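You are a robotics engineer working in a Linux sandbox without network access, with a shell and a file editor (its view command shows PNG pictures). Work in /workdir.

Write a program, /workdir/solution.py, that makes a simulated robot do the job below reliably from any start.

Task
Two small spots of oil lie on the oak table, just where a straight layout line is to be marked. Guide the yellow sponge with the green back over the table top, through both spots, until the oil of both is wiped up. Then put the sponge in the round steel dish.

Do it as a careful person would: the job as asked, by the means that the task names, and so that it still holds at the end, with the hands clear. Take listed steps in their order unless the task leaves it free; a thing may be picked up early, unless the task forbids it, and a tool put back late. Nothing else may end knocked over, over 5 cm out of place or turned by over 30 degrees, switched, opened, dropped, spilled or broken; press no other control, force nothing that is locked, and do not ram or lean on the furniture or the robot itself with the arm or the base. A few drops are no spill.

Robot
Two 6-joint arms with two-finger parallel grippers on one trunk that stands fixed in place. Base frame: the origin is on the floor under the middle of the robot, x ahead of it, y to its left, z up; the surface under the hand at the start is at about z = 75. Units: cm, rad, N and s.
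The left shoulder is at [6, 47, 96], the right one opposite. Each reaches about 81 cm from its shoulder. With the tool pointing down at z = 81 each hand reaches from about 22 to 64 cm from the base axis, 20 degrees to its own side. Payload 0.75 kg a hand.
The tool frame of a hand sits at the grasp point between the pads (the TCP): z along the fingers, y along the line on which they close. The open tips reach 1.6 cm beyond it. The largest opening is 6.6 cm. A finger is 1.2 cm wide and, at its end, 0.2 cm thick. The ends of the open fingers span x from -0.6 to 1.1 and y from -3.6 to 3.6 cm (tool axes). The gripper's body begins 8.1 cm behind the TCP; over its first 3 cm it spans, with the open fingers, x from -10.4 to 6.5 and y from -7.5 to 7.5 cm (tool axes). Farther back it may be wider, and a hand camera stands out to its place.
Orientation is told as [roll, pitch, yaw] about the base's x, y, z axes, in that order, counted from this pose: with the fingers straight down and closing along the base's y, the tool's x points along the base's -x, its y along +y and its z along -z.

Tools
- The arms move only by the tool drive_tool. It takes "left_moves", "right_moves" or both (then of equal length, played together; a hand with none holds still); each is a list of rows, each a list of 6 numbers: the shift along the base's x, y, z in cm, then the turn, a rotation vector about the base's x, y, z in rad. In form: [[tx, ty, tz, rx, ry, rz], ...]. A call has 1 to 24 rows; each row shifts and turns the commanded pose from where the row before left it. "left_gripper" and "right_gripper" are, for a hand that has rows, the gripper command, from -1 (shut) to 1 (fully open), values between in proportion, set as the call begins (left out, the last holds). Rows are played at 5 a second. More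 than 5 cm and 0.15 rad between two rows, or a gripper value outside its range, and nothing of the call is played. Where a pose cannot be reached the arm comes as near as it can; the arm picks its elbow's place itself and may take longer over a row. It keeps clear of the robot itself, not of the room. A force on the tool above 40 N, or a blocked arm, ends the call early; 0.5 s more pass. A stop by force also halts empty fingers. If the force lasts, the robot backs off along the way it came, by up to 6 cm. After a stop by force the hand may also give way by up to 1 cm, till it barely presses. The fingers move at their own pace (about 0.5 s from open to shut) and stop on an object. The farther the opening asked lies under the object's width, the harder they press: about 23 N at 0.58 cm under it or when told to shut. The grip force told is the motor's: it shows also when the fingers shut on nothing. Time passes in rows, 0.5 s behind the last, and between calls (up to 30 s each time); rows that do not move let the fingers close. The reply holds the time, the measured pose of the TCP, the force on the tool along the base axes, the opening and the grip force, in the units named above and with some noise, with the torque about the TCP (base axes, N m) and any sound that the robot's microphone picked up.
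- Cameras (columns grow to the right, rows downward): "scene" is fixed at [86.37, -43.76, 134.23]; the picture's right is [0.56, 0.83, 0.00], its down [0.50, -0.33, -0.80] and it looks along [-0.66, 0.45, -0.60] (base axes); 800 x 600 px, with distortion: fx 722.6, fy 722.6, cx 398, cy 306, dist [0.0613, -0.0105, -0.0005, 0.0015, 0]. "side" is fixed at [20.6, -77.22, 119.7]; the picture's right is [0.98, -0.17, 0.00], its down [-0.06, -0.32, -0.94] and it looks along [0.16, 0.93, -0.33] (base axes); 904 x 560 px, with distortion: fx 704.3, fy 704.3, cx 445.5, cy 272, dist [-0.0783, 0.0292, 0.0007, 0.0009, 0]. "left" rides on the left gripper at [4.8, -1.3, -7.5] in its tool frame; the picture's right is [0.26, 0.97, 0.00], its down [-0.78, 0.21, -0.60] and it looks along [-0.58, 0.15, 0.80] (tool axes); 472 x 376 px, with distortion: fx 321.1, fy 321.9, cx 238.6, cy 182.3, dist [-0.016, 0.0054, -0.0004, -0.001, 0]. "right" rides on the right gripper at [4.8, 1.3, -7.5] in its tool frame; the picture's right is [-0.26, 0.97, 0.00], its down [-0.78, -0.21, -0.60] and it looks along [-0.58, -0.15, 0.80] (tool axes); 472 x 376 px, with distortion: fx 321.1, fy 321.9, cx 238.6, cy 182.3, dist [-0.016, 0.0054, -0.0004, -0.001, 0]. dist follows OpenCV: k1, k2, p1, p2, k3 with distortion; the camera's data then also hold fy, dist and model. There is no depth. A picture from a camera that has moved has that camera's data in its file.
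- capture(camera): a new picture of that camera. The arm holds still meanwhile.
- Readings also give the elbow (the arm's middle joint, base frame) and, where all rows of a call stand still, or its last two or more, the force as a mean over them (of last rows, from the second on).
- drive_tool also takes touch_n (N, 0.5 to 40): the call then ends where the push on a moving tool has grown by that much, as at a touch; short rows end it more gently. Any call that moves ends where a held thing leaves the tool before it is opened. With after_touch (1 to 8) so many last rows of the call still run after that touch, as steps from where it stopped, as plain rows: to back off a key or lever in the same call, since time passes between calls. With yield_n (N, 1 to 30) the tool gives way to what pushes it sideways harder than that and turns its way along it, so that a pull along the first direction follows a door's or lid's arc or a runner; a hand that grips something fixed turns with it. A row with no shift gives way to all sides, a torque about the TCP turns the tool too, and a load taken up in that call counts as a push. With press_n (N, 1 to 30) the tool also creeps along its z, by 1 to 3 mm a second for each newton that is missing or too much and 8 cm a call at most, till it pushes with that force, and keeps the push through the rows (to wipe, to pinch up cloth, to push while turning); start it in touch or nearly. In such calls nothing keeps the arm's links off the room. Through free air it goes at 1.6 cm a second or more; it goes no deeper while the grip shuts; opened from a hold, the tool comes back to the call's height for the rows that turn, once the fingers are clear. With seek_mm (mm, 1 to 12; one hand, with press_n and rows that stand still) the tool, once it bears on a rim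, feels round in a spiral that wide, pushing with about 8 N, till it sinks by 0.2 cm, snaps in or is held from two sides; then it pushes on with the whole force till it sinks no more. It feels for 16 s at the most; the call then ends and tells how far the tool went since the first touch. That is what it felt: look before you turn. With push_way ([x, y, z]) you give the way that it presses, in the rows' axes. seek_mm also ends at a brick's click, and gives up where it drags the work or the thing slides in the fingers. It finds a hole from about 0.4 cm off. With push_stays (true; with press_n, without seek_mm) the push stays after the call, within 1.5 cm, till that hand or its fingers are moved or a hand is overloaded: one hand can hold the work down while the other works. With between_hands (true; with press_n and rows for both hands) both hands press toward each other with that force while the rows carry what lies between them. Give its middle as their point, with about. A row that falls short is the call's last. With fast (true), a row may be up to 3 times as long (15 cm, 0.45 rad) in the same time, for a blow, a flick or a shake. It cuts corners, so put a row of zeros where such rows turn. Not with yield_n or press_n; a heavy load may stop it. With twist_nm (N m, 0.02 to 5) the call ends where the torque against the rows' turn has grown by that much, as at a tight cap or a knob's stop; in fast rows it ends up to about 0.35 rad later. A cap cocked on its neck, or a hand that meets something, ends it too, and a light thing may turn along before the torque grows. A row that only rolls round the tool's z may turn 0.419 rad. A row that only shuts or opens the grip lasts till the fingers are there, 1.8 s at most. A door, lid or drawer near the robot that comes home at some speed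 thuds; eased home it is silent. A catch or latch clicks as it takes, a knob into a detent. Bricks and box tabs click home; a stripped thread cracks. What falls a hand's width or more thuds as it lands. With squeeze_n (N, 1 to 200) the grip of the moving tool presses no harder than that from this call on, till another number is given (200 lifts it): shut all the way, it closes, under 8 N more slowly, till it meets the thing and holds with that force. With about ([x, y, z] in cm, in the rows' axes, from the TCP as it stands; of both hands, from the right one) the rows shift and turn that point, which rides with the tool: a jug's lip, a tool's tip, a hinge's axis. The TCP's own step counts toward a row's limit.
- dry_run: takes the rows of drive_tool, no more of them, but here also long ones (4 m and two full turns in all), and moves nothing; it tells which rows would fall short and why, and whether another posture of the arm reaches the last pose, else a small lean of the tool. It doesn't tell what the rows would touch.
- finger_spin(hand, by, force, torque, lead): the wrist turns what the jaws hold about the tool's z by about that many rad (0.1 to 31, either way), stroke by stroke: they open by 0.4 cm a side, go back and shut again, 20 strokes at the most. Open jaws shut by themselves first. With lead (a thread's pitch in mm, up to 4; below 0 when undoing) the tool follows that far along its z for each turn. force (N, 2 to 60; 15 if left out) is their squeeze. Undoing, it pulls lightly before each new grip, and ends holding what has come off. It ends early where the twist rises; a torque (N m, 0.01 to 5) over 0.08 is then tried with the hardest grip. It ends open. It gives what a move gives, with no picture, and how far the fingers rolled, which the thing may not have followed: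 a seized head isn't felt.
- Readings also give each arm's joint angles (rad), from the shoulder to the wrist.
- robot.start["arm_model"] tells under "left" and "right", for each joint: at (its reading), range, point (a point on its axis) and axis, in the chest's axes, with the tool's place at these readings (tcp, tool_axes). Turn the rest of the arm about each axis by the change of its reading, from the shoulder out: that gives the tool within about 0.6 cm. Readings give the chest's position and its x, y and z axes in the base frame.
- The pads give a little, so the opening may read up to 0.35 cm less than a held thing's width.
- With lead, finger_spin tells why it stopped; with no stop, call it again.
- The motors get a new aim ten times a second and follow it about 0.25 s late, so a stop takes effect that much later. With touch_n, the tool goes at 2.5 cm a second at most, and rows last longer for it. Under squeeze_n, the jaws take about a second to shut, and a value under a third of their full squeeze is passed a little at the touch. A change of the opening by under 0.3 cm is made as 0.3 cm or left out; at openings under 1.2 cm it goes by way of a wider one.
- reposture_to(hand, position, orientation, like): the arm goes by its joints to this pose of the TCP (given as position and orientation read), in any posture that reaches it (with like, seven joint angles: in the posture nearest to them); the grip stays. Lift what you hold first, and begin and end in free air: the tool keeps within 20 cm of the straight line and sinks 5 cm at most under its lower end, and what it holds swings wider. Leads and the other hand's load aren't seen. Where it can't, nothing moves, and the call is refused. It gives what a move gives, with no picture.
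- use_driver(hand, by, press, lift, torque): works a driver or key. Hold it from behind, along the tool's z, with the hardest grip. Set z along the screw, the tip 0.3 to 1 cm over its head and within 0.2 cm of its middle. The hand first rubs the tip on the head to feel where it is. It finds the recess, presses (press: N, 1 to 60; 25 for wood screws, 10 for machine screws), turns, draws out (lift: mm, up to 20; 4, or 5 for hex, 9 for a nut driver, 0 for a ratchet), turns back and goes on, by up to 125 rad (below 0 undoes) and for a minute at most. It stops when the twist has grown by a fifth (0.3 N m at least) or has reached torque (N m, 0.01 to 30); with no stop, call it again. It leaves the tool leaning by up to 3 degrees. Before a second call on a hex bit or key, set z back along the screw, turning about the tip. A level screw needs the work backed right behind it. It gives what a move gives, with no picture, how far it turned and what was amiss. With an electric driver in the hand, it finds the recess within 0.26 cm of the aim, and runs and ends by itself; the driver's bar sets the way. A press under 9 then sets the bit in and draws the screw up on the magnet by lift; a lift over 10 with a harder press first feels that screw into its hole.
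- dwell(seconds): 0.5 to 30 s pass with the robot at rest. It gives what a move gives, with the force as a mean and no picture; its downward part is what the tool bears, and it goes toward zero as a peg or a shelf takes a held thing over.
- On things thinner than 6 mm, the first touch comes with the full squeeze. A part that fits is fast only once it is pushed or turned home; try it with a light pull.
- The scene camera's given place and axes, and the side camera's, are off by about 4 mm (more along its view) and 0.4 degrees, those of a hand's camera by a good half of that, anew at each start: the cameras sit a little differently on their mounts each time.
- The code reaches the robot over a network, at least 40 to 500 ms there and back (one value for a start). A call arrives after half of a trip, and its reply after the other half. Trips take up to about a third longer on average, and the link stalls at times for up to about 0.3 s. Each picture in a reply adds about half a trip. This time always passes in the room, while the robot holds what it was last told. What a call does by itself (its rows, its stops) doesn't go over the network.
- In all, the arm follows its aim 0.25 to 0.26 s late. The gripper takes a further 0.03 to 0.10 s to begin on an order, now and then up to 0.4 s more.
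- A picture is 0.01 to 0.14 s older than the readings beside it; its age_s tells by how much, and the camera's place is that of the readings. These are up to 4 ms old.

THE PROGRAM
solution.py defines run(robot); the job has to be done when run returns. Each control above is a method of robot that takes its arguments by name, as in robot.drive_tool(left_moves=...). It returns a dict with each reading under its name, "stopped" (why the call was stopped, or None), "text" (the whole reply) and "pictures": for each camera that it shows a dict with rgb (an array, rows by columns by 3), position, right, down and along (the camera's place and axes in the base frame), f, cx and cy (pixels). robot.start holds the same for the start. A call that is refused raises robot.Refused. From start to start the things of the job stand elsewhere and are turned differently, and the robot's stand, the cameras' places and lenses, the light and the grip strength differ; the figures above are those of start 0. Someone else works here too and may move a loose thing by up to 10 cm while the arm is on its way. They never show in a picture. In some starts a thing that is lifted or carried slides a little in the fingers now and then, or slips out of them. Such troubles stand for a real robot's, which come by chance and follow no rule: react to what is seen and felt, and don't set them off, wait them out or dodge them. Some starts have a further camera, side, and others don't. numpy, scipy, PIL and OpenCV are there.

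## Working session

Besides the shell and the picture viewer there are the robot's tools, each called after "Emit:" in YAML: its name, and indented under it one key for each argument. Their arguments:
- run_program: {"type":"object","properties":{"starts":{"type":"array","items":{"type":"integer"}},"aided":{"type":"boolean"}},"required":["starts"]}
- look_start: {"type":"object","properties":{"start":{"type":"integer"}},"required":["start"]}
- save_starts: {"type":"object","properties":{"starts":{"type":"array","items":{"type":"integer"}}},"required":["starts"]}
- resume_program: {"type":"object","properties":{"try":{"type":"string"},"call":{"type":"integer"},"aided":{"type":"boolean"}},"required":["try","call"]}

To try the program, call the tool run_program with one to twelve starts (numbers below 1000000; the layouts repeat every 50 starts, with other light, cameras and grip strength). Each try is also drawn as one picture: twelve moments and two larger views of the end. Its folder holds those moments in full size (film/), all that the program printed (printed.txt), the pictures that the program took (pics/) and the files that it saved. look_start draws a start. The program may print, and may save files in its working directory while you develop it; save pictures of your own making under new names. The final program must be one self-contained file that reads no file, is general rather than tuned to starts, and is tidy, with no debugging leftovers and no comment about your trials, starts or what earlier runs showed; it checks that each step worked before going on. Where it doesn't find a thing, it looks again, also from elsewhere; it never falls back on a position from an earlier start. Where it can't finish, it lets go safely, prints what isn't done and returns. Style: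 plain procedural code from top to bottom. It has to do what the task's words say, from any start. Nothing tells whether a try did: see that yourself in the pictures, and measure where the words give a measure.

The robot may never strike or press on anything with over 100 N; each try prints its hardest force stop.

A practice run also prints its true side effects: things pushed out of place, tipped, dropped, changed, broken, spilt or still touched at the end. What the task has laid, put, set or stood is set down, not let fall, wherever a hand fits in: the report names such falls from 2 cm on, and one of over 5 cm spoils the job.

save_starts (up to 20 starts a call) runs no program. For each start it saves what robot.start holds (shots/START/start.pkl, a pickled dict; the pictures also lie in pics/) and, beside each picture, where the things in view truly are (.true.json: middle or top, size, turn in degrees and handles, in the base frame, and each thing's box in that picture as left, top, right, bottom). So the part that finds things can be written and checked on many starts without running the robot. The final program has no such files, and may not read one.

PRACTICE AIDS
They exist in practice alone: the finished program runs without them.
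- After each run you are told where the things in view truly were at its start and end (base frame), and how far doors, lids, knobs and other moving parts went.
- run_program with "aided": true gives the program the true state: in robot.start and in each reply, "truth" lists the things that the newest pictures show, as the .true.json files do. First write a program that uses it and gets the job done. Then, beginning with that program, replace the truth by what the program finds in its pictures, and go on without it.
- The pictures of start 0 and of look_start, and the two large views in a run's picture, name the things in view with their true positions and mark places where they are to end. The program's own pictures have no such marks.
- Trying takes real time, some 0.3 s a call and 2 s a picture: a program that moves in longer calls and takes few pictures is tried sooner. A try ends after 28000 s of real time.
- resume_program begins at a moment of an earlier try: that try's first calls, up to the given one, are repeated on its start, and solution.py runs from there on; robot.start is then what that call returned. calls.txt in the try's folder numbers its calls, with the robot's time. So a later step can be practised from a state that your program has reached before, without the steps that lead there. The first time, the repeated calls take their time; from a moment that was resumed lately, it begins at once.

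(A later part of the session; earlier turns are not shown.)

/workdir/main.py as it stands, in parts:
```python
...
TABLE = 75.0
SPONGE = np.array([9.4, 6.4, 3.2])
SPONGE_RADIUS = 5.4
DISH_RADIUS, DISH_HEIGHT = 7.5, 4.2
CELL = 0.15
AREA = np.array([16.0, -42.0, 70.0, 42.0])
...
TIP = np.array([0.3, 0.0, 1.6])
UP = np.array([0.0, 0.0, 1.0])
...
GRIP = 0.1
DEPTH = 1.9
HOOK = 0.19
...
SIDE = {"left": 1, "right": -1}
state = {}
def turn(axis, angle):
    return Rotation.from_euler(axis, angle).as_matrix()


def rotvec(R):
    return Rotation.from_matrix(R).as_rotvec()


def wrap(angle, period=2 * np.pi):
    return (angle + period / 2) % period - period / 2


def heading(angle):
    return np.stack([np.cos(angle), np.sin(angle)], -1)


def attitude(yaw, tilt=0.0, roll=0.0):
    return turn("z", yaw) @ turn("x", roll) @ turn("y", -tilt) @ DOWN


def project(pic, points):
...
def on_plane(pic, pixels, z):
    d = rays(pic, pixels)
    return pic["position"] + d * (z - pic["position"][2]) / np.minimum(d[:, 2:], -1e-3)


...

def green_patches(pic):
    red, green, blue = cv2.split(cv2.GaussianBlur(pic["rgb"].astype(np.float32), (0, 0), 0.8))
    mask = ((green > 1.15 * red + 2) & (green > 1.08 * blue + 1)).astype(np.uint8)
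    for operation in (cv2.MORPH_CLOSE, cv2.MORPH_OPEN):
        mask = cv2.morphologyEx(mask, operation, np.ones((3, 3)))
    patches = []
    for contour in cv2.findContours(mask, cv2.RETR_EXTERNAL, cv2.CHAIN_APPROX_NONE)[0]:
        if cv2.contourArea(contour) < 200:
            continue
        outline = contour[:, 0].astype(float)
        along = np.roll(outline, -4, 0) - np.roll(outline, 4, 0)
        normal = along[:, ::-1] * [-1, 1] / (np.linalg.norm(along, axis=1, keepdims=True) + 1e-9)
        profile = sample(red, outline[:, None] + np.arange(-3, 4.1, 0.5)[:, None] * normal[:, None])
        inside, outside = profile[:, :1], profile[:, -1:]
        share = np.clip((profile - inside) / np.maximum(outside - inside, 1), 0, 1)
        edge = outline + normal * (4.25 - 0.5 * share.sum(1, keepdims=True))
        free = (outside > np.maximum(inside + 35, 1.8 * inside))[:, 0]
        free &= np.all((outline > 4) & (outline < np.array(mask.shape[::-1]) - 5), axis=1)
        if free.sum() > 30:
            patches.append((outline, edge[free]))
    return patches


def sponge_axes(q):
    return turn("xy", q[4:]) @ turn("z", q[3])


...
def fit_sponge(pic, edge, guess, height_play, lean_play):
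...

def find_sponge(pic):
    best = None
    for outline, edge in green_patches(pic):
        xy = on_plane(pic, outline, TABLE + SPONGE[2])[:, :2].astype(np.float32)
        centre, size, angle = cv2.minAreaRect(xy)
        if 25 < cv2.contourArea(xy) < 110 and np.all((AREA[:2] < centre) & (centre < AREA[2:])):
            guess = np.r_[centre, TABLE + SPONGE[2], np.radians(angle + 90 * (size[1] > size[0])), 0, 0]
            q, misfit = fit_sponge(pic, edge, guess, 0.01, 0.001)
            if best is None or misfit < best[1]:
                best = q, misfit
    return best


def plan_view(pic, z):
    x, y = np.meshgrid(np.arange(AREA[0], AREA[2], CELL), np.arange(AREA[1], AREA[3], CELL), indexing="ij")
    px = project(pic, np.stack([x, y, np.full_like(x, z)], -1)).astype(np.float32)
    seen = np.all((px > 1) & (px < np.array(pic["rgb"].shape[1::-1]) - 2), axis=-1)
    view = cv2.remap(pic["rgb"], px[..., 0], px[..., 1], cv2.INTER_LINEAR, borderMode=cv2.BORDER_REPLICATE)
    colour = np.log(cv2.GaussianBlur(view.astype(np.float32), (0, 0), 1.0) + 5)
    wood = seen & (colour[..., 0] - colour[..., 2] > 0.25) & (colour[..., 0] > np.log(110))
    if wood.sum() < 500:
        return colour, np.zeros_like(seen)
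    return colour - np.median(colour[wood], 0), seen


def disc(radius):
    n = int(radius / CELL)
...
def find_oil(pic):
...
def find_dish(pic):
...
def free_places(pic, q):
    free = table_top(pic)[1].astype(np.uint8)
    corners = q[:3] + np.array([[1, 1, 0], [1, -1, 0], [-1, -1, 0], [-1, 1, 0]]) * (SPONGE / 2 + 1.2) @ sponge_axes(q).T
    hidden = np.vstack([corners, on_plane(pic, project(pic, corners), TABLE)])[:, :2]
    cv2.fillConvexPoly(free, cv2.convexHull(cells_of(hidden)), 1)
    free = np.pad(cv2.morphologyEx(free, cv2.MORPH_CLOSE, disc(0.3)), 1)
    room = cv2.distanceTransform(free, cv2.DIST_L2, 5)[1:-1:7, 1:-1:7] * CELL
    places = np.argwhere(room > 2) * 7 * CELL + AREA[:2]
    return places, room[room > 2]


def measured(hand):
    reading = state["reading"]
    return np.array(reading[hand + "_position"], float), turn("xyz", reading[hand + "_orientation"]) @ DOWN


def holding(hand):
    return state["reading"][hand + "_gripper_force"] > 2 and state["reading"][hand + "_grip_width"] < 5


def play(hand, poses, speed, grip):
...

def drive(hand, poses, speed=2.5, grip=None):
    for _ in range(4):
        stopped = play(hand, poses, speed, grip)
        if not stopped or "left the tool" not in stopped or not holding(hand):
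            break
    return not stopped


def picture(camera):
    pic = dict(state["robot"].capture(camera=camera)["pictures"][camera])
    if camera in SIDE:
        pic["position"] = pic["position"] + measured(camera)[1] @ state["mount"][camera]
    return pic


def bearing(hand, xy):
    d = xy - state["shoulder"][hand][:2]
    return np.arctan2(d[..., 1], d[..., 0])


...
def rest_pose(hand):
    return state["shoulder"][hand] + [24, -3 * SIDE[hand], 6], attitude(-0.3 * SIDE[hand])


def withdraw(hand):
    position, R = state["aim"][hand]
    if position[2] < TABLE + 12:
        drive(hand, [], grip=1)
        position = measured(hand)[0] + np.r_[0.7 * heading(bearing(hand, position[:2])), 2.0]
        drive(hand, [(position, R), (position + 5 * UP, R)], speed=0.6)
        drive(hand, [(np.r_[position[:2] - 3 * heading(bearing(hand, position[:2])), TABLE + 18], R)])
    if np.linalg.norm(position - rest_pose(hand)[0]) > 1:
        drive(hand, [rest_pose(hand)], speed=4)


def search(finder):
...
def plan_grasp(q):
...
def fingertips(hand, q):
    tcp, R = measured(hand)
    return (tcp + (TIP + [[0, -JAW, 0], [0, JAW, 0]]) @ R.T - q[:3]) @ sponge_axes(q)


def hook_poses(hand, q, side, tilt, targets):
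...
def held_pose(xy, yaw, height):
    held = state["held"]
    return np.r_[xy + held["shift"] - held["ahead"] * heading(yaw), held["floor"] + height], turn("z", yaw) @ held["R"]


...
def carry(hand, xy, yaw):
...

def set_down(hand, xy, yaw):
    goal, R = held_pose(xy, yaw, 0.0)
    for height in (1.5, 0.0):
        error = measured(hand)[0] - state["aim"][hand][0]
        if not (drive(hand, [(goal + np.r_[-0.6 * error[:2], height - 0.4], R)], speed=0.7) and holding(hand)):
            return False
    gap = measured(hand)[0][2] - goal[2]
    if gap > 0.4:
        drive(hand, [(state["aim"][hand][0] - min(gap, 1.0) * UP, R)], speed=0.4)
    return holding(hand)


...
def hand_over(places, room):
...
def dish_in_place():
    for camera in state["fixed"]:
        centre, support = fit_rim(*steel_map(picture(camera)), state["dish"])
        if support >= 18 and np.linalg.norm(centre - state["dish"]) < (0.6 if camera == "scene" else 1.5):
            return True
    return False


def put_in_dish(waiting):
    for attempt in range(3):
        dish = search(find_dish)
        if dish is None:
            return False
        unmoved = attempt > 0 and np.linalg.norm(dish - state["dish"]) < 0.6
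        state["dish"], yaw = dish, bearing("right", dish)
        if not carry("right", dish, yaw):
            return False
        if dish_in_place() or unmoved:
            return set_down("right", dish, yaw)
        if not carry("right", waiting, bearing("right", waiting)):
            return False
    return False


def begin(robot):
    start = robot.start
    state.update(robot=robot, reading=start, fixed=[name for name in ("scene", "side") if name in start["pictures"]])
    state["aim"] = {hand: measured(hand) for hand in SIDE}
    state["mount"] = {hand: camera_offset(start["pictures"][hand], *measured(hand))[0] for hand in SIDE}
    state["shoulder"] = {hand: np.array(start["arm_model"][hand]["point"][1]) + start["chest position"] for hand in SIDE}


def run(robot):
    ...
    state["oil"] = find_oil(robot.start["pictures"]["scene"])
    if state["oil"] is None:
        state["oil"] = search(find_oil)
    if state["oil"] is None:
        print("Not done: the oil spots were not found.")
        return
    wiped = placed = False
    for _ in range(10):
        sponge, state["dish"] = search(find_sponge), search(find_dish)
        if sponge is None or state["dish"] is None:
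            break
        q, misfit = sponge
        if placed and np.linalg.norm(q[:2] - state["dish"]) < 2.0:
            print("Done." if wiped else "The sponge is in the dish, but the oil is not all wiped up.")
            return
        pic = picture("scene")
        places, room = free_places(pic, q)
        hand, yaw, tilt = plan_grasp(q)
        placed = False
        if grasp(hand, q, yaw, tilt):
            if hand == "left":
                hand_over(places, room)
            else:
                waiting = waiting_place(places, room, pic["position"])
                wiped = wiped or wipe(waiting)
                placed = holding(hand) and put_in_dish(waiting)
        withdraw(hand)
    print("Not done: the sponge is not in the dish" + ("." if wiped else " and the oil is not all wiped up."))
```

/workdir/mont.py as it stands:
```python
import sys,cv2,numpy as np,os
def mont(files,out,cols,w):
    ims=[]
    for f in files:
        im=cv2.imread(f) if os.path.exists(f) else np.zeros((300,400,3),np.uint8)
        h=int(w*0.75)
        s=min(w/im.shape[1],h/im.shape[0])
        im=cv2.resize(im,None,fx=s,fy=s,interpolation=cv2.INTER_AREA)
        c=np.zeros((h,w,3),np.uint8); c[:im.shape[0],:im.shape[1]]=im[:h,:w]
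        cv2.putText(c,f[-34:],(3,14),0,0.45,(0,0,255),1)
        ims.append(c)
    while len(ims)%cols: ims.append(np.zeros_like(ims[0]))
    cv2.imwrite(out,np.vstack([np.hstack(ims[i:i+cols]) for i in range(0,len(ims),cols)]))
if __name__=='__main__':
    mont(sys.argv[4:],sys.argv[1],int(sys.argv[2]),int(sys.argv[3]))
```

View /workdir/view/m.png

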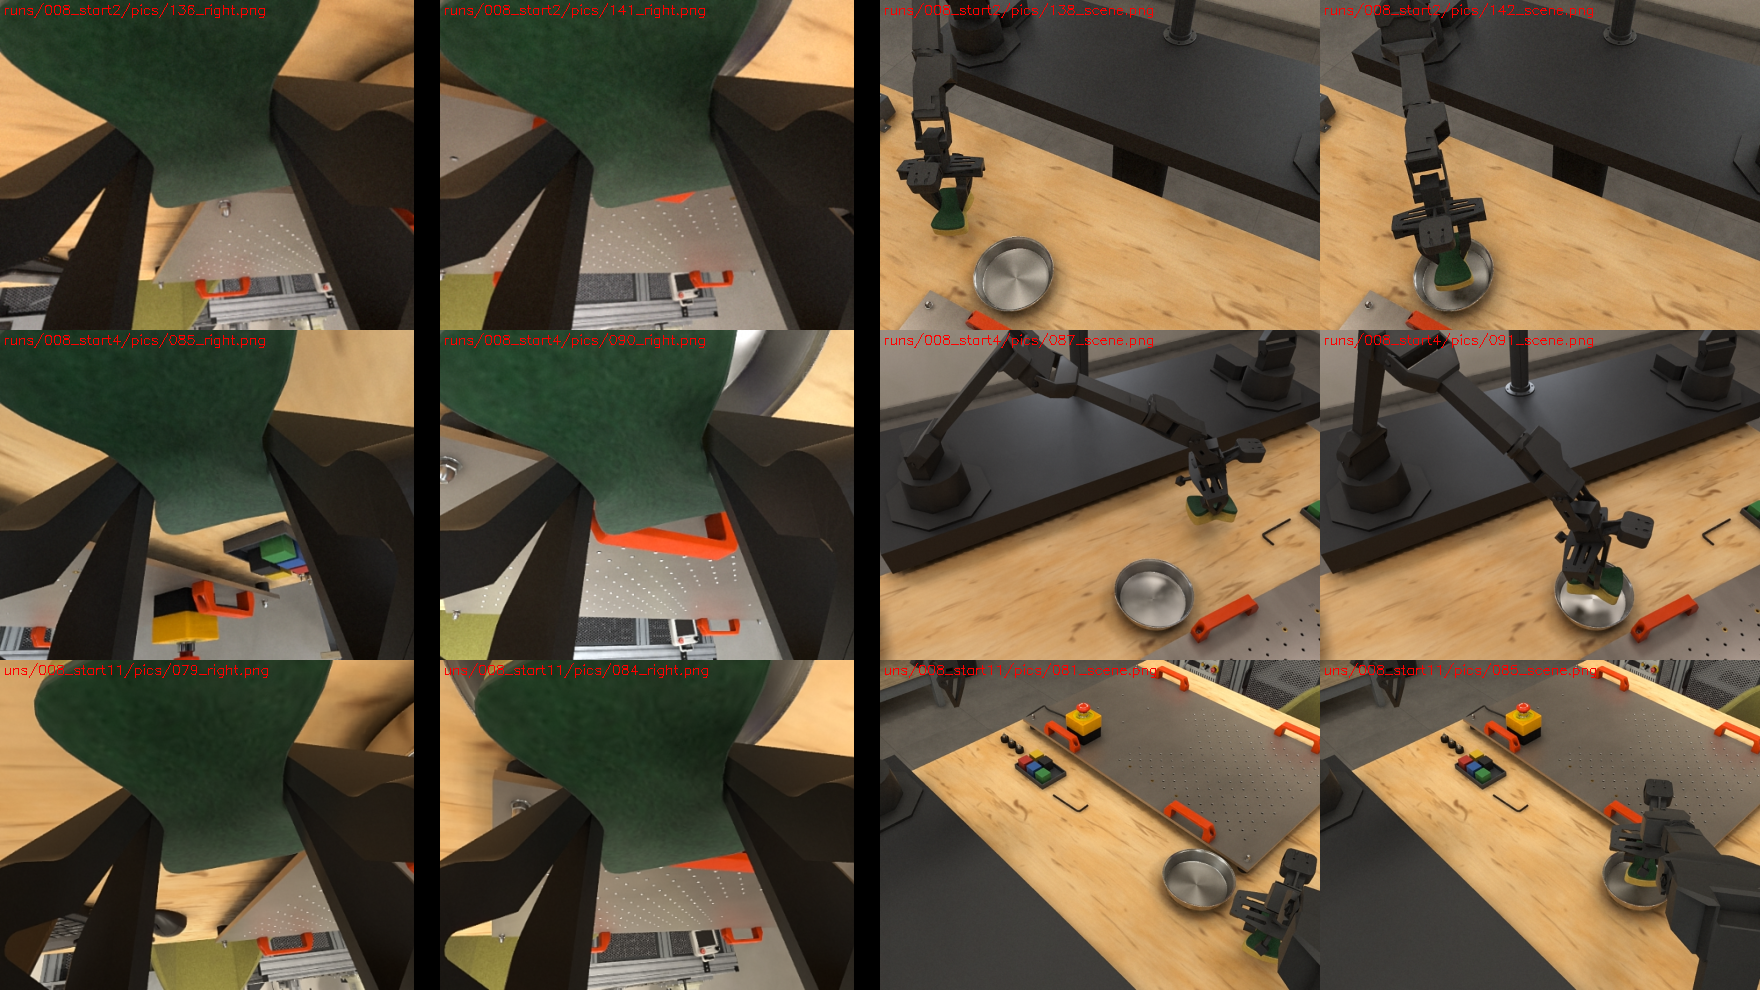

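```bash
cd /workdir && python3 - <<'EOF'
s = open('main.py').read()

def swap(old, new, count=1):
    global s
    assert s.count(old) >= 1, old
    s = s.replace(old, new, count)

def replace_def(name, new):
    global s
    i = s.index("def %s(" % name)
    j = s.find("\n\n\ndef ", i)
    s = s[:i] + new.strip("\n") + (s[j:] if j > 0 else "\n")

swap("DISH_RADIUS, DISH_HEIGHT = 7.5, 4.2", "DISH_RADIUS, DISH_HEIGHT, DISH_FLOOR = 7.5, 4.2, 1.4")
swap('''def green_patches(pic):
    red, green, blue = cv2.split(cv2.GaussianBlur(pic["rgb"].astype(np.float32), (0, 0), 0.8))
    mask = ((green > 1.15 * red + 2) & (green > 1.08 * blue + 1)).astype(np.uint8)
    for operation in (cv2.MORPH_CLOSE, cv2.MORPH_OPEN):
        mask = cv2.morphologyEx(mask, operation, np.ones((3, 3)))
    patches = []
''', '''def green_mask(pic):
    red, green, blue = cv2.split(cv2.GaussianBlur(pic["rgb"].astype(np.float32), (0, 0), 0.8))
    mask = ((green > 1.15 * red + 2) & (green > 1.08 * blue + 1)).astype(np.uint8)
    for operation in (cv2.MORPH_CLOSE, cv2.MORPH_OPEN):
        mask = cv2.morphologyEx(mask, operation, np.ones((3, 3)))
    return mask


def green_patches(pic):
    mask, red = green_mask(pic), cv2.GaussianBlur(pic["rgb"][..., 0].astype(np.float32), (0, 0), 0.8)
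    patches = []
''')
replace_def("find_sponge", '''
def find_sponge(pic):
    fits = []
    for outline, edge in green_patches(pic):
        top = TABLE + SPONGE[2] + DISH_FLOOR
        if np.linalg.norm(on_plane(pic, outline, top)[:, :2].mean(0) - state["dish"]) > DISH_RADIUS:
            top -= DISH_FLOOR
        xy = on_plane(pic, outline, top)[:, :2].astype(np.float32)
        centre, size, angle = cv2.minAreaRect(xy)
        if 25 < cv2.contourArea(xy) < 110 and np.all((AREA[:2] < centre) & (centre < AREA[2:])):
            guess = np.r_[centre, top, np.radians(angle + 90 * (size[1] > size[0])), 0, 0]
            fits.append(fit_sponge(pic, edge, guess, 0.01, 0.001))
    return min(fits, key=lambda fit: fit[1])[0] if fits else None


def sponge_corners(q, margin):
    return q[:3] + np.array([[1, 1, 0], [1, -1, 0], [-1, -1, 0], [-1, 1, 0]]) * (SPONGE / 2 + margin) @ sponge_axes(q).T


def sponge_moved(pic, earlier, q):
    now = green_mask(pic)
    place = cv2.fillConvexPoly(np.zeros_like(now), project(pic, sponge_corners(q, 0)).astype(np.int32), 1)
    labels = cv2.connectedComponents(now)[1]
    sponge = np.isin(labels, labels[(now & place) > 0])
    return np.sum(sponge > cv2.dilate(green_mask(earlier), np.ones((5, 5)))) > 0.02 * place.sum()
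''')
swap('''    corners = q[:3] + np.array([[1, 1, 0], [1, -1, 0], [-1, -1, 0], [-1, 1, 0]]) * (SPONGE / 2 + 1.2) @ sponge_axes(q).T
''', '''    corners = sponge_corners(q, 1.2)
''')
replace_def("drive", '''
def drive(hand, poses, speed=2.5, grip=None):
    for _ in range(4):
        stopped = play(hand, poses, speed, grip)
        if not stopped or "left the tool" not in stopped or not holding(hand):
            break
    (aim, aim_R), (position, R) = state["aim"][hand], measured(hand)
    if np.linalg.norm(position - aim) > 4.5 or np.linalg.norm(rotvec(R @ aim_R.T)) > 0.25:
        state["aim"][hand] = position, R
        return False
    return not stopped
''')
replace_def("withdraw", '''
def withdraw(hand):
    position, R = state["aim"][hand]
    if position[2] < TABLE + 14:
        drive(hand, [(np.r_[position[:2] - 2 * heading(bearing(hand, position[:2])), TABLE + 18], R)], speed=2)
    if np.linalg.norm(position - rest_pose(hand)[0]) > 1:
        drive(hand, [rest_pose(hand)], speed=4)
''')
replace_def("grasp", '''
def grasp(hand, seen, yaw, tilt, scene):
    side = 1 if wrap(yaw - bearing(hand, seen[:2])) > 0 else -1
    R = attitude(yaw, tilt, -side * HOOK)
    q = np.r_[seen[:3], yaw, 0, 0]
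    above = q[:3] + 5 * UP - R @ TIP
    high = above + np.r_[-3 * heading(bearing(hand, q[:2])), 7]
    if not (drive(hand, [(high, R)], speed=4, grip=1) and drive(hand, [(above, R)], speed=1.5)):
        return False
    if sponge_moved(picture("scene"), scene, seen):
        return False
    shift = np.zeros(2)
    for leeway in (3.5, 1.0, 1.0, 1.5, 1.5, 1.5, 1.5, 1.5):
        before = q
        q, misfit = sight_sponge(hand, before)
        if misfit > 1.5 or np.linalg.norm(q[:2] - before[:2]) > leeway or abs(q[3] - before[3]) > leeway / 7:
            return False
        _, across, height = fingertips(hand, q)[max(side, 0)]
        gap = side * across - SPONGE[1] / 2
        if height > 2.8 or gap < -0.25:
            target, speed = (1.1, 1.5, HOOK), 0.8
        elif height > -0.25:
            target, speed, shift = (0.5, -0.6, HOOK), 0.4, q[:2] - seen[:2]
        elif gap > 0.12:
            target, speed = (-0.3, -0.7, HOOK), 0.25
        else:
            break
        if not drive(hand, hook_poses(hand, q, side, tilt, [target]), speed):
            return False
    else:
        return False
    if not drive(hand, hook_poses(hand, q, side, tilt, [(-0.3, -0.9, 0.03), (-0.5, -DEPTH, 0)]), 0.25):
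        return False
    q, misfit = sight_sponge(hand, q)
    tips = fingertips(hand, q)
    if misfit > 1.8 or tips[:, 2].max() > -1.1 or abs(tips[:, :2].mean(0)).max() > 1.5:
        return False
    drive(hand, [], grip=GRIP)
    tcp = measured(hand)[0]
    raised = q[2] - TABLE - SPONGE[2]
    state["held"] = {
        "shift": shift,
        "ahead": (q[:2] - tcp[:2]) @ heading(q[3]),
        "floor": tcp[2] - (raised if seen[2] > TABLE + SPONGE[2] + 0.5 else 0),
        "spare": SPONGE[2] + tips[:, 2].min(),
        "R": turn("z", -q[3]) @ turn("xy", np.clip(q[4:], -0.08, 0.08)) @ attitude(q[3], tilt),
        "yaw": q[3],
        "tilt": tilt,
        "outline": green_mask(picture(hand))}
    return holding(hand)


def tip_clearance(hand, q, misfit):
    if misfit == np.inf:
        return np.inf
    outside = np.maximum(abs(fingertips(hand, q) + SPONGE[2] / 2 * UP) - SPONGE / 2, 0)
    return np.linalg.norm(outside, axis=1).min() if misfit < 1.5 else 0.0


def shake(hand, row):
    rows = [list(row), [0.0] * 6, list(-row), [0.0] * 6] * 3
    state["reading"] = state["robot"].drive_tool(**{hand + "_moves": rows}, fast=True)
    if state["reading"]["stopped"]:
        state["aim"][hand] = measured(hand)


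def let_go(hand):
    drive(hand, [], grip=1)
    tcp, R = measured(hand)
    if tcp[2] > TABLE + 7.5:
        return
    in_dish = np.linalg.norm(tcp[:2] - state["dish"]) < DISH_RADIUS
    q = np.r_[tcp + 0.3 * UP, np.arctan2(-R[0, 1], R[1, 1]), 0, 0]
    back, R = np.r_[-heading(q[3]), 0], state["aim"][hand][1]
    state_z = max(state["aim"][hand][0][2], tcp[2] - 0.6) + 0.2
    for _ in range(2 if in_dish else 3):
        q, misfit = sight_sponge(hand, q)
        way = fingertips(hand, q)[:, 0].max() + SPONGE[0] / 2 + (0.0 if in_dish else 2.0)
        if way < 0.9 or tip_clearance(hand, q, misfit) > 1.0:
            break
        drive(hand, [(np.r_[measured(hand)[0][:2], state_z] + min(way, 7.5) * back, R)], speed=0.8)
    drive(hand, [(np.r_[state["aim"][hand][0][:2], tcp[2] + 5.5] + 1.5 * back, R)], speed=0.9)
    for row in (np.r_[0, 0, 0, 0.4 * UP], np.r_[3 * np.cross(back, UP), 0, 0, 0], np.r_[0, 0, 0, 0.3 * back]) * 2:
        q, misfit = sight_sponge(hand, q)
        if tip_clearance(hand, q, misfit) > 1.0:
            break
        shake(hand, row)
''')
replace_def("set_down", '''
def set_down(hand, xy, yaw, floor=0.0):
    goal, R = held_pose(xy, yaw, floor)
    for height in (1.5, 0.0):
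        error = measured(hand)[0] - state["aim"][hand][0]
        if not (drive(hand, [(goal + np.r_[-0.6 * error[:2], height - 0.4], R)], speed=0.7) and holding(hand)):
            return False
    gap = measured(hand)[0][2] - goal[2]
    if gap > 0.4:
        drive(hand, [(state["aim"][hand][0] - min(gap, 1.0) * UP, R)], speed=0.4)
    return holding(hand)
''')
swap('''        if not carry("right", dish, yaw):
            return False
        if dish_in_place() or unmoved:
            return set_down("right", dish, yaw)''', '''        place = dish + 0.5 * heading(yaw)
        if not carry("right", place, yaw):
            return False
        if dish_in_place() or unmoved:
            return set_down("right", place, yaw, DISH_FLOOR)''')
swap('''        sponge, state["dish"] = search(find_sponge), search(find_dish)
        if sponge is None or state["dish"] is None:
            break
        q, misfit = sponge
''', '''        state["dish"] = search(find_dish)
        q = None if state["dish"] is None else search(find_sponge)
        if q is None:
            break
''')
swap("if grasp(hand, q, yaw, tilt):", "if grasp(hand, q, yaw, tilt, pic):")
swap('''                placed = holding(hand) and put_in_dish(waiting)
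        withdraw(hand)''', '''                placed = holding(hand) and put_in_dish(waiting)
        let_go(hand)
        withdraw(hand)''')
open('main.py', 'w').write(s)
EOF
cat > exp3.py <<'EOF'

np.set_printoptions(precision=2, suppress=True, linewidth=200)
notes = []
_sight, _shake = sight_sponge, shake


def sight_sponge(hand, guess):
    q, m = _sight(hand, guess)
    t = fingertips(hand, q)
    notes.append("[%.1f %.1f %.1f m%.1f]" % (t[:, 0].mean(), t[:, 1].mean(), t[:, 2].min(), m))
    return q, m


def shake(hand, row):
    notes.append("SHAKE")
    _shake(hand, row)


def true_places():
    r = state["robot"].capture(camera="scene")
    t = {t["name"]: t for t in r["truth"]}
    s = t.get("sponge"); d = t.get("steel parts dish")
    return (np.r_[s["centre"][:2], s["top_z"]] if s else np.zeros(3)), (np.array(d["centre"][:2]) if d else np.zeros(2))


def run(robot):
    begin(robot)
    for hand in SIDE:
        withdraw(hand)
    state["oil"] = find_oil(robot.start["pictures"]["scene"])
    for k in range(CYCLES):
        pic = picture("scene")
        state["dish"] = find_dish(pic) if find_dish(pic) is not None else state["dish"]
        q = find_sponge(pic)
        places, room = free_places(pic, q)
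        hand, yaw, tilt = plan_grasp(q)
        if q[2] > 79:
            hand, tilt = "right", 0.4
            yaw = bearing(hand, q[:2]) + wrap(q[3] - bearing(hand, q[:2]), np.pi)
        notes.clear()
        ok = grasp(hand, q, yaw, tilt, pic)
        print(k, hand, "grasp", ok, len(notes), *(notes if not ok else notes[-1:]), end=" ")
        notes.clear()
        if ok and hand == "left":
            hand_over(places, room)
        elif ok:
            yaw = bearing(hand, state["dish"])
            place = state["dish"] + 0.5 * heading(yaw)
            carry(hand, place, yaw); set_down(hand, place, yaw, DISH_FLOOR)
            print("Fz %.0f dz %.1f" % (state["reading"]["right_wrist_force"][2], measured(hand)[0][2] - state["held"]["floor"]), end=" ")
        s0, d0 = true_places()
        let_go(hand)
        withdraw(hand)
        s1, d1 = true_places()
        Rz = turn("z", -yaw)[:2, :2]
        print("| s0", Rz @ (s0[:2] - d0), s0[2], *notes, "s1", Rz @ (s1[:2] - d1), s1[2], "dish", d1 - d0)
EOF
(cat main.py exp3.py; echo 'CYCLES=7') > solution.py; python3 -c "import solution"
```

```text
(no output)
```

Emit:
run_program:
  starts: [0,2,11]
  aided: true

```text
start 0: the program ran to its end; ended at 221 s after 146 calls; force stops 0; side effects: parts dish was pushed out of place; picture: runs/015_start0/film.png
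truly, at the start (base frame, cm): sponge middle [37.9, 10.3, 76.6]; parts dish top [52.0, -10.0, 76.4], turned -90.0 degrees; hex key middle [49.5, 24.0, 75.2], turned -86.0 degrees; steel parts dish middle [52.0, -10.0, 77.1], turned -90.0 degrees; green practice cube middle [49.3, 34.7, 76.8], turned -88.0 degrees; blue practice cube middle [49.3, 38.5, 76.8], turned -90.0 degrees; cube tray middle [51.2, 38.5, 75.8], turned -90.0 degrees; black practice cube middle [53.1, 38.5, 76.8], turned -89.0 degrees; red practice cube middle [49.3, 42.3, 76.8], turned -92.0 degrees; yellow practice cube middle [53.1, 42.3, 76.8], turned -91.0 degrees
truly, at the end (base frame, cm): sponge middle [44.7, -14.3, 78.0]; parts dish top [45.3, -14.1, 76.4], turned -74.0 degrees; red practice cube middle [49.3, 42.3, 76.8], turned -92.0 degrees; blue practice cube middle [49.3, 38.5, 76.8], turned -90.0 degrees; green practice cube middle [49.3, 34.7, 76.8], turned -88.0 degrees; yellow practice cube middle [53.1, 42.3, 76.8], turned -91.0 degrees; cube tray middle [51.2, 38.5, 75.8], turned -90.0 degrees; black practice cube middle [53.1, 38.5, 76.8], turned -89.0 degrees; thumb screw middle [52.5, 49.8, 76.4], turned -90.0 degrees; thumb screw middle [52.5, 53.4, 76.4], turned -90.0 degrees; thumb screw middle [52.5, 57.0, 76.4], turned -90.0 degrees; hex key middle [49.5, 24.0, 75.2], turned -86.0 degrees; turntable disc middle [44.5, -76.0, 82.2], turned to 0.0 degrees (shut 0.0, open 360.0); yellow box stop release knob middle [68.5, 39.7, 87.4], turned to -0.0 degrees (shut 0.0, open 40.0); steel parts dish middle [45.3, -14.1, 77.1], turned -74.0 degrees; yellow stop box middle [68.5, 40.4, 82.3], turned -90.0 degrees
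truly, parts that move: yellow box stop release knob turns from 0 (shut) to 40 (open) degrees: -0 at the start, -0 to -0 on the way, -0 at the end; yellow box stop button slides from 0 (shut) to 5 (open) mm: -0 at the start, -0 to -0 on the way, -0 at the end; turntable disc turns from 0 (shut) to 360 (open) degrees: 0 at the start, 0 to 0 on the way, 0 at the end
0 left grasp True 5 [-0.4 0.0 -2.1 m0.3] | s0 [-21.83 -11.76] 78.6 [-0.5 -0.1 -1.8 m0.3] [-5.2 0.0 -3.2 m0.5] [-6.9 -0.6 -3.2 m0.5] [-8.4 -0.6 2.4 m0.5] s1 [ 9.9  30.28] 78.2 dish [-52.  10.]
1 right grasp True 6 [0.4 -0.1 -2.0 m0.8] Fz 5 dz 1.6 | s0 [0.34 0.75] 79.9 [0.3 0.0 -1.9 m1.1] [-2.9 -0.0 -3.1 m0.8] [-3.8 0.1 2.5 m0.4] s1 [-0.8   0.12] 79.6 dish [-3.7 -2.1]
2 right grasp False 2 [1.0 -0.7 4.4 m0.2] [-1.3 0.7 2.4 m0.3] | s0 [-0.78  0.19] 79.6 s1 [ 26.12 -41.71] 79.6 dish [-48.3  12.1]
3 right grasp False 2 [1.1 -0.6 4.4 m0.3] [-1.3 0.7 2.4 m0.3] | s0 [-0.78  0.19] 79.6 s1 [-0.78  0.19] 79.6 dish [0. 0.]
4 right grasp False 2 [1.2 -0.7 4.3 m0.2] [-1.3 0.6 2.4 m0.3] | s0 [-0.78  0.19] 79.6 s1 [-0.78  0.19] 79.6 dish [0. 0.]
5 right grasp False 2 [1.2 -0.8 4.5 m0.3] [-1.3 0.7 2.2 m0.4] | s0 [-0.78  0.19] 79.6 s1 [-0.78  0.19] 79.6 dish [0. 0.]
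6 right grasp True 5 [-0.2 -0.1 -2.1 m0.7] Fz 8 dz 1.6 | s0 [-0.25  0.33] 79.6 [-0.3 0.0 -2.7 m1.1] [-2.8 -0.0 -3.1 m0.5] [-3.0 -1.1 1.0 m5.5] SHAKE [-4.4 -0.1 2.2 m0.4] s1 [-0.59  0.22] 79.6 dish [-3. -2.]

start 2: the program ran to its end; ended at 217 s after 142 calls; force stops 0; side effects: parts dish was pushed out of place; sponge was laid on the spill, not wiped over it; picture: runs/015_start2/film.png
truly, at the start (base frame, cm): sponge middle [40.7, 22.3, 76.6]; parts dish top [56.2, -3.6, 76.4], turned -1.0 degrees; steel parts dish middle [56.2, -3.6, 77.1], turned -1.0 degrees; hex key middle [54.5, 29.0, 75.2], turned -86.0 degrees; green practice cube middle [54.3, 39.7, 76.8], turned -88.0 degrees
truly, at the end (base frame, cm): sponge middle [48.3, -8.8, 78.0]; parts dish top [47.7, -7.9, 76.4], turned 24.0 degrees; turntable power switch middle [35.2, -60.0, 82.3], turned to 0.0 degrees (shut 0.0, open 60.0); blue practice cube middle [54.3, 43.5, 76.8], turned -90.0 degrees; red practice cube middle [54.3, 47.3, 76.8], turned -92.0 degrees; green practice cube middle [54.3, 39.7, 76.8], turned -88.0 degrees; cube tray middle [56.2, 43.5, 75.8], turned -90.0 degrees; black practice cube middle [58.1, 43.5, 76.8], turned -89.0 degrees; yellow practice cube middle [58.1, 47.3, 76.8], turned -91.0 degrees; hex key middle [54.5, 29.0, 75.2], turned -86.0 degrees; thumb screw middle [57.5, 54.8, 76.4], turned -90.0 degrees; turntable disc middle [49.5, -71.0, 82.2], turned to 0.0 degrees (shut 0.0, open 360.0); thumb screw middle [57.5, 58.4, 76.4], turned -90.0 degrees; thumb screw middle [57.5, 62.0, 76.4], turned -90.0 degrees
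truly, parts that move: yellow box stop release knob turns from 0 (shut) to 40 (open) degrees: -0 at the start, -0 to -0 on the way, -0 at the end; yellow box stop button slides from 0 (shut) to 5 (open) mm: -0 at the start, -0 to -0 on the way, -0 at the end; turntable power switch turns from 0 (shut) to 60 (open) degrees: 0 at the start, 0 to 0 on the way, 0 at the end; turntable disc turns from 0 (shut) to 360 (open) degrees: 0 at the start, 0 to 0 on the way, 0 at the end
0 left grasp True 5 [-0.2 0.0 -1.9 m0.3] | s0 [-19.16 -16.22] 78.5 [-0.2 -0.1 -1.6 m0.3] [-6.5 0.3 -3.1 m0.6] [-8.0 0.5 2.4 m0.7] s1 [ 9.48 32.13] 78.2 dish [-56.2   3.6]
1 right grasp True 6 [0.2 -0.1 -1.6 m0.8] Fz 4 dz 1.6 | s0 [0.9  0.28] 80.0 [0.3 0.1 -1.1 m0.9] [0.8 -2.6 -4.0 m0.4] [-5.2 -0.7 4.7 m4.0] SHAKE [-5.2 -0.7 4.6 m3.8] SHAKE [-5.0 -0.7 5.5 m4.1] SHAKE [-5.2 -0.8 5.0 m4.2] SHAKE [-5.3 -0.5 5.5 m3.6] SHAKE [-5.0 -0.5 6.1 m4.0] SHAKE s1 [ 32.21 -39.16] 79.6 dish [-56.2   3.6]
2 right grasp False 1 [-3.6 0.4 5.0 m0.2] | s0 [0.21 0.22] 79.6 s1 [ 30.28 -40.67] 79.6 dish [-50.    8.7]
3 right grasp False 3 [1.9 0.2 4.9 m0.1] [1.3 0.8 2.2 m0.3] [-1.9 0.4 -0.5 m0.4] | s0 [0.21 0.22] 79.6 [-1.9 0.4 -0.7 m0.4] [-4.0 0.0 -2.0 m0.8] [-6.7 -1.3 4.3 m0.3] s1 [ 28.88 -39.7 ] 79.6 dish [-50.    8.7]
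4 right grasp False 2 [1.4 0.0 5.0 m0.2] [-0.6 -0.8 2.0 m0.2] | s0 [-0.05 -1.08] 79.6 s1 [ 33.72 -35.68] 79.6 dish [-47.7   7.9]
5 right grasp False 2 [1.4 -0.1 5.0 m0.2] [-0.6 -0.7 2.3 m0.2] | s0 [-0.05 -1.08] 79.6 s1 [ 33.83 -35.58] 79.6 dish [-47.7   7.9]
6 right grasp False 2 [1.3 -0.2 5.1 m0.2] [-0.4 -0.6 2.0 m0.3] | s0 [-0.05 -1.08] 79.6 s1 [ 33.77 -35.64] 79.6 dish [-47.7   7.9]

start 11: the program ran to its end; ended at 243 s after 182 calls; force stops 0; side effects: parts dish was pushed out of place; sponge was laid on the spill, not wiped over it; picture: runs/015_start11/film.png
truly, at the start (base frame, cm): sponge middle [34.5, 8.6, 76.6]; parts dish top [46.3, -15.0, 76.4], turned -4.0 degrees; hex key middle [44.5, 24.0, 75.2], turned -86.0 degrees; steel parts dish middle [46.3, -15.0, 77.1], turned -4.0 degrees; green practice cube middle [44.3, 34.7, 76.8], turned -88.0 degrees; blue practice cube middle [44.3, 38.5, 76.8], turned -90.0 degrees; black practice cube middle [48.1, 38.5, 76.8], turned -89.0 degrees; cube tray middle [46.2, 38.5, 75.8], turned -90.0 degrees; red practice cube middle [44.3, 42.3, 76.8], turned -92.0 degrees
truly, at the end (base frame, cm): sponge middle [39.0, -20.7, 78.0]; parts dish top [38.9, -21.0, 76.4], turned -10.0 degrees; red practice cube middle [44.3, 42.3, 76.8], turned -92.0 degrees; blue practice cube middle [44.3, 38.5, 76.8], turned -90.0 degrees; green practice cube middle [44.3, 34.7, 76.8], turned -88.0 degrees; yellow practice cube middle [48.1, 42.3, 76.8], turned -91.0 degrees; black practice cube middle [48.1, 38.5, 76.8], turned -89.0 degrees; cube tray middle [46.2, 38.5, 75.8], turned -90.0 degrees; thumb screw middle [47.5, 49.8, 76.4], turned -90.0 degrees; thumb screw middle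 [47.5, 53.4, 76.4], turned -90.0 degrees; thumb screw middle [47.5, 57.0, 76.4], turned -90.0 degrees; steel parts dish middle [38.9, -21.0, 77.1], turned -10.0 degrees; hex key middle [44.5, 24.0, 75.2], turned -86.0 degrees; yellow box stop release knob middle [63.5, 39.7, 87.4], turned to -0.0 degrees (shut 0.0, open 40.0); turntable disc middle [39.5, -76.0, 82.2], turned to 0.0 degrees (shut 0.0, open 360.0); yellow stop box middle [63.5, 40.4, 82.3], turned -90.0 degrees
truly, parts that move: yellow box stop release knob turns from 0 (shut) to 40 (open) degrees: -0 at the start, -0 to -0 on the way, -0 at the end; yellow box stop button slides from 0 (shut) to 5 (open) mm: -0 at the start, -0 to -0 on the way, -0 at the end; turntable disc turns from 0 (shut) to 360 (open) degrees: 0 at the start, 0 to 0 on the way, 0 at the end
0 left grasp True 5 [-0.0 0.1 -1.8 m0.4] | s0 [-22.91  -6.95] 78.3 [0.0 -0.0 -1.6 m0.4] [-5.6 0.2 -3.0 m0.7] [-7.1 -0.5 -2.9 m0.6] [-8.6 -0.4 2.8 m0.4] s1 [-24.43  -6.46] 78.2 dish [0. 0.]
1 right grasp True 6 [0.3 0.0 -2.0 m0.9] Fz 6 dz 1.5 | s0 [1.05 0.17] 79.7 [0.4 0.1 -1.9 m0.6] [1.2 5.6 -0.9 m0.5] [4.0 1.2 3.4 m8.9] SHAKE [4.0 1.3 3.3 m9.9] SHAKE [4.2 1.3 3.4 m9.0] SHAKE [4.2 1.3 3.6 m8.7] SHAKE [4.1 1.3 3.4 m11.5] SHAKE [4.2 1.1 3.4 m9.7] SHAKE s1 [0.83 0.22] 79.6 dish [-0.8 -0.7]
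2 right grasp True 5 [0.3 -0.1 -1.7 m1.5] Fz 8 dz 1.7 | s0 [0.7  0.07] 79.7 [0.3 0.0 -1.6 m1.3] [-4.3 -0.0 -2.6 m0.4] [-5.6 -0.0 2.9 m1.0] s1 [0.83 0.22] 79.6 dish [-0.6 -0.6]
3 right grasp True 5 [0.3 0.1 -1.8 m0.9] Fz 8 dz 1.7 | s0 [0.84 0.08] 79.8 [0.3 0.1 -1.6 m1.0] [1.3 -2.8 -4.4 m0.5] [-5.0 -0.2 0.9 m2.6] SHAKE [-5.4 -0.7 2.0 m2.4] SHAKE [-5.3 -0.9 2.2 m2.7] SHAKE [-4.9 0.3 0.5 m2.4] SHAKE [-5.5 -1.2 3.1 m2.7] SHAKE [-5.2 -0.2 1.2 m2.8] SHAKE s1 [0.27 0.17] 79.6 dish [-6.  -4.7]
4 right grasp False 2 [-2.7 0.9 4.5 m0.2] [2.9 0.9 1.6 m0.2] | s0 [0.28 0.16] 79.6 s1 [0.28 0.16] 79.6 dish [0. 0.]
5 right grasp False 2 [-2.7 0.8 4.5 m0.2] [3.2 0.8 1.6 m0.2] | s0 [0.28 0.16] 79.6 s1 [0.28 0.16] 79.6 dish [0. 0.]
6 right grasp False 2 [-2.8 0.9 4.5 m0.2] [3.4 0.7 1.7 m0.2] | s0 [0.28 0.15] 79.6 s1 [0.28 0.15] 79.6 dish [0. 0.]
```

```bash
cd /workdir && ls runs/015_start11/pics/*_right.png | xargs -n1 basename | tr '\n' ' '; python3 mont.py view/m.png 4 400 $(ls runs/015_start11/pics/*_right.png | sed -n '9,11p;17,19p') $(ls runs/015_start11/pics/*_right.png | tail -2) $(ls runs/015_start0/pics/*_right.png | sed -n '9,13p') $(ls runs/015_start0/pics/*_right.png | tail -3)
```

```text
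000_right.png 047_right.png 049_right.png 051_right.png 054_right.png 056_right.png 058_right.png 061_right.png 069_right.png 071_right.png 074_right.png 077_right.png 079_right.png 082_right.png 084_right.png 087_right.png 097_right.png 099_right.png 101_right.png 104_right.png 106_right.png 108_right.png 116_right.png 118_right.png 121_right.png 129_right.png 131_right.png 133_right.png 135_right.png 138_right.png 140_right.png 148_right.png 150_right.png 154_right.png 156_right.png 158_right.png 161_right.png 163_right.png 165_right.png 175_right.png 177_right.png 187_right.png 189_right.png 199_right.png 201_right.png 
```

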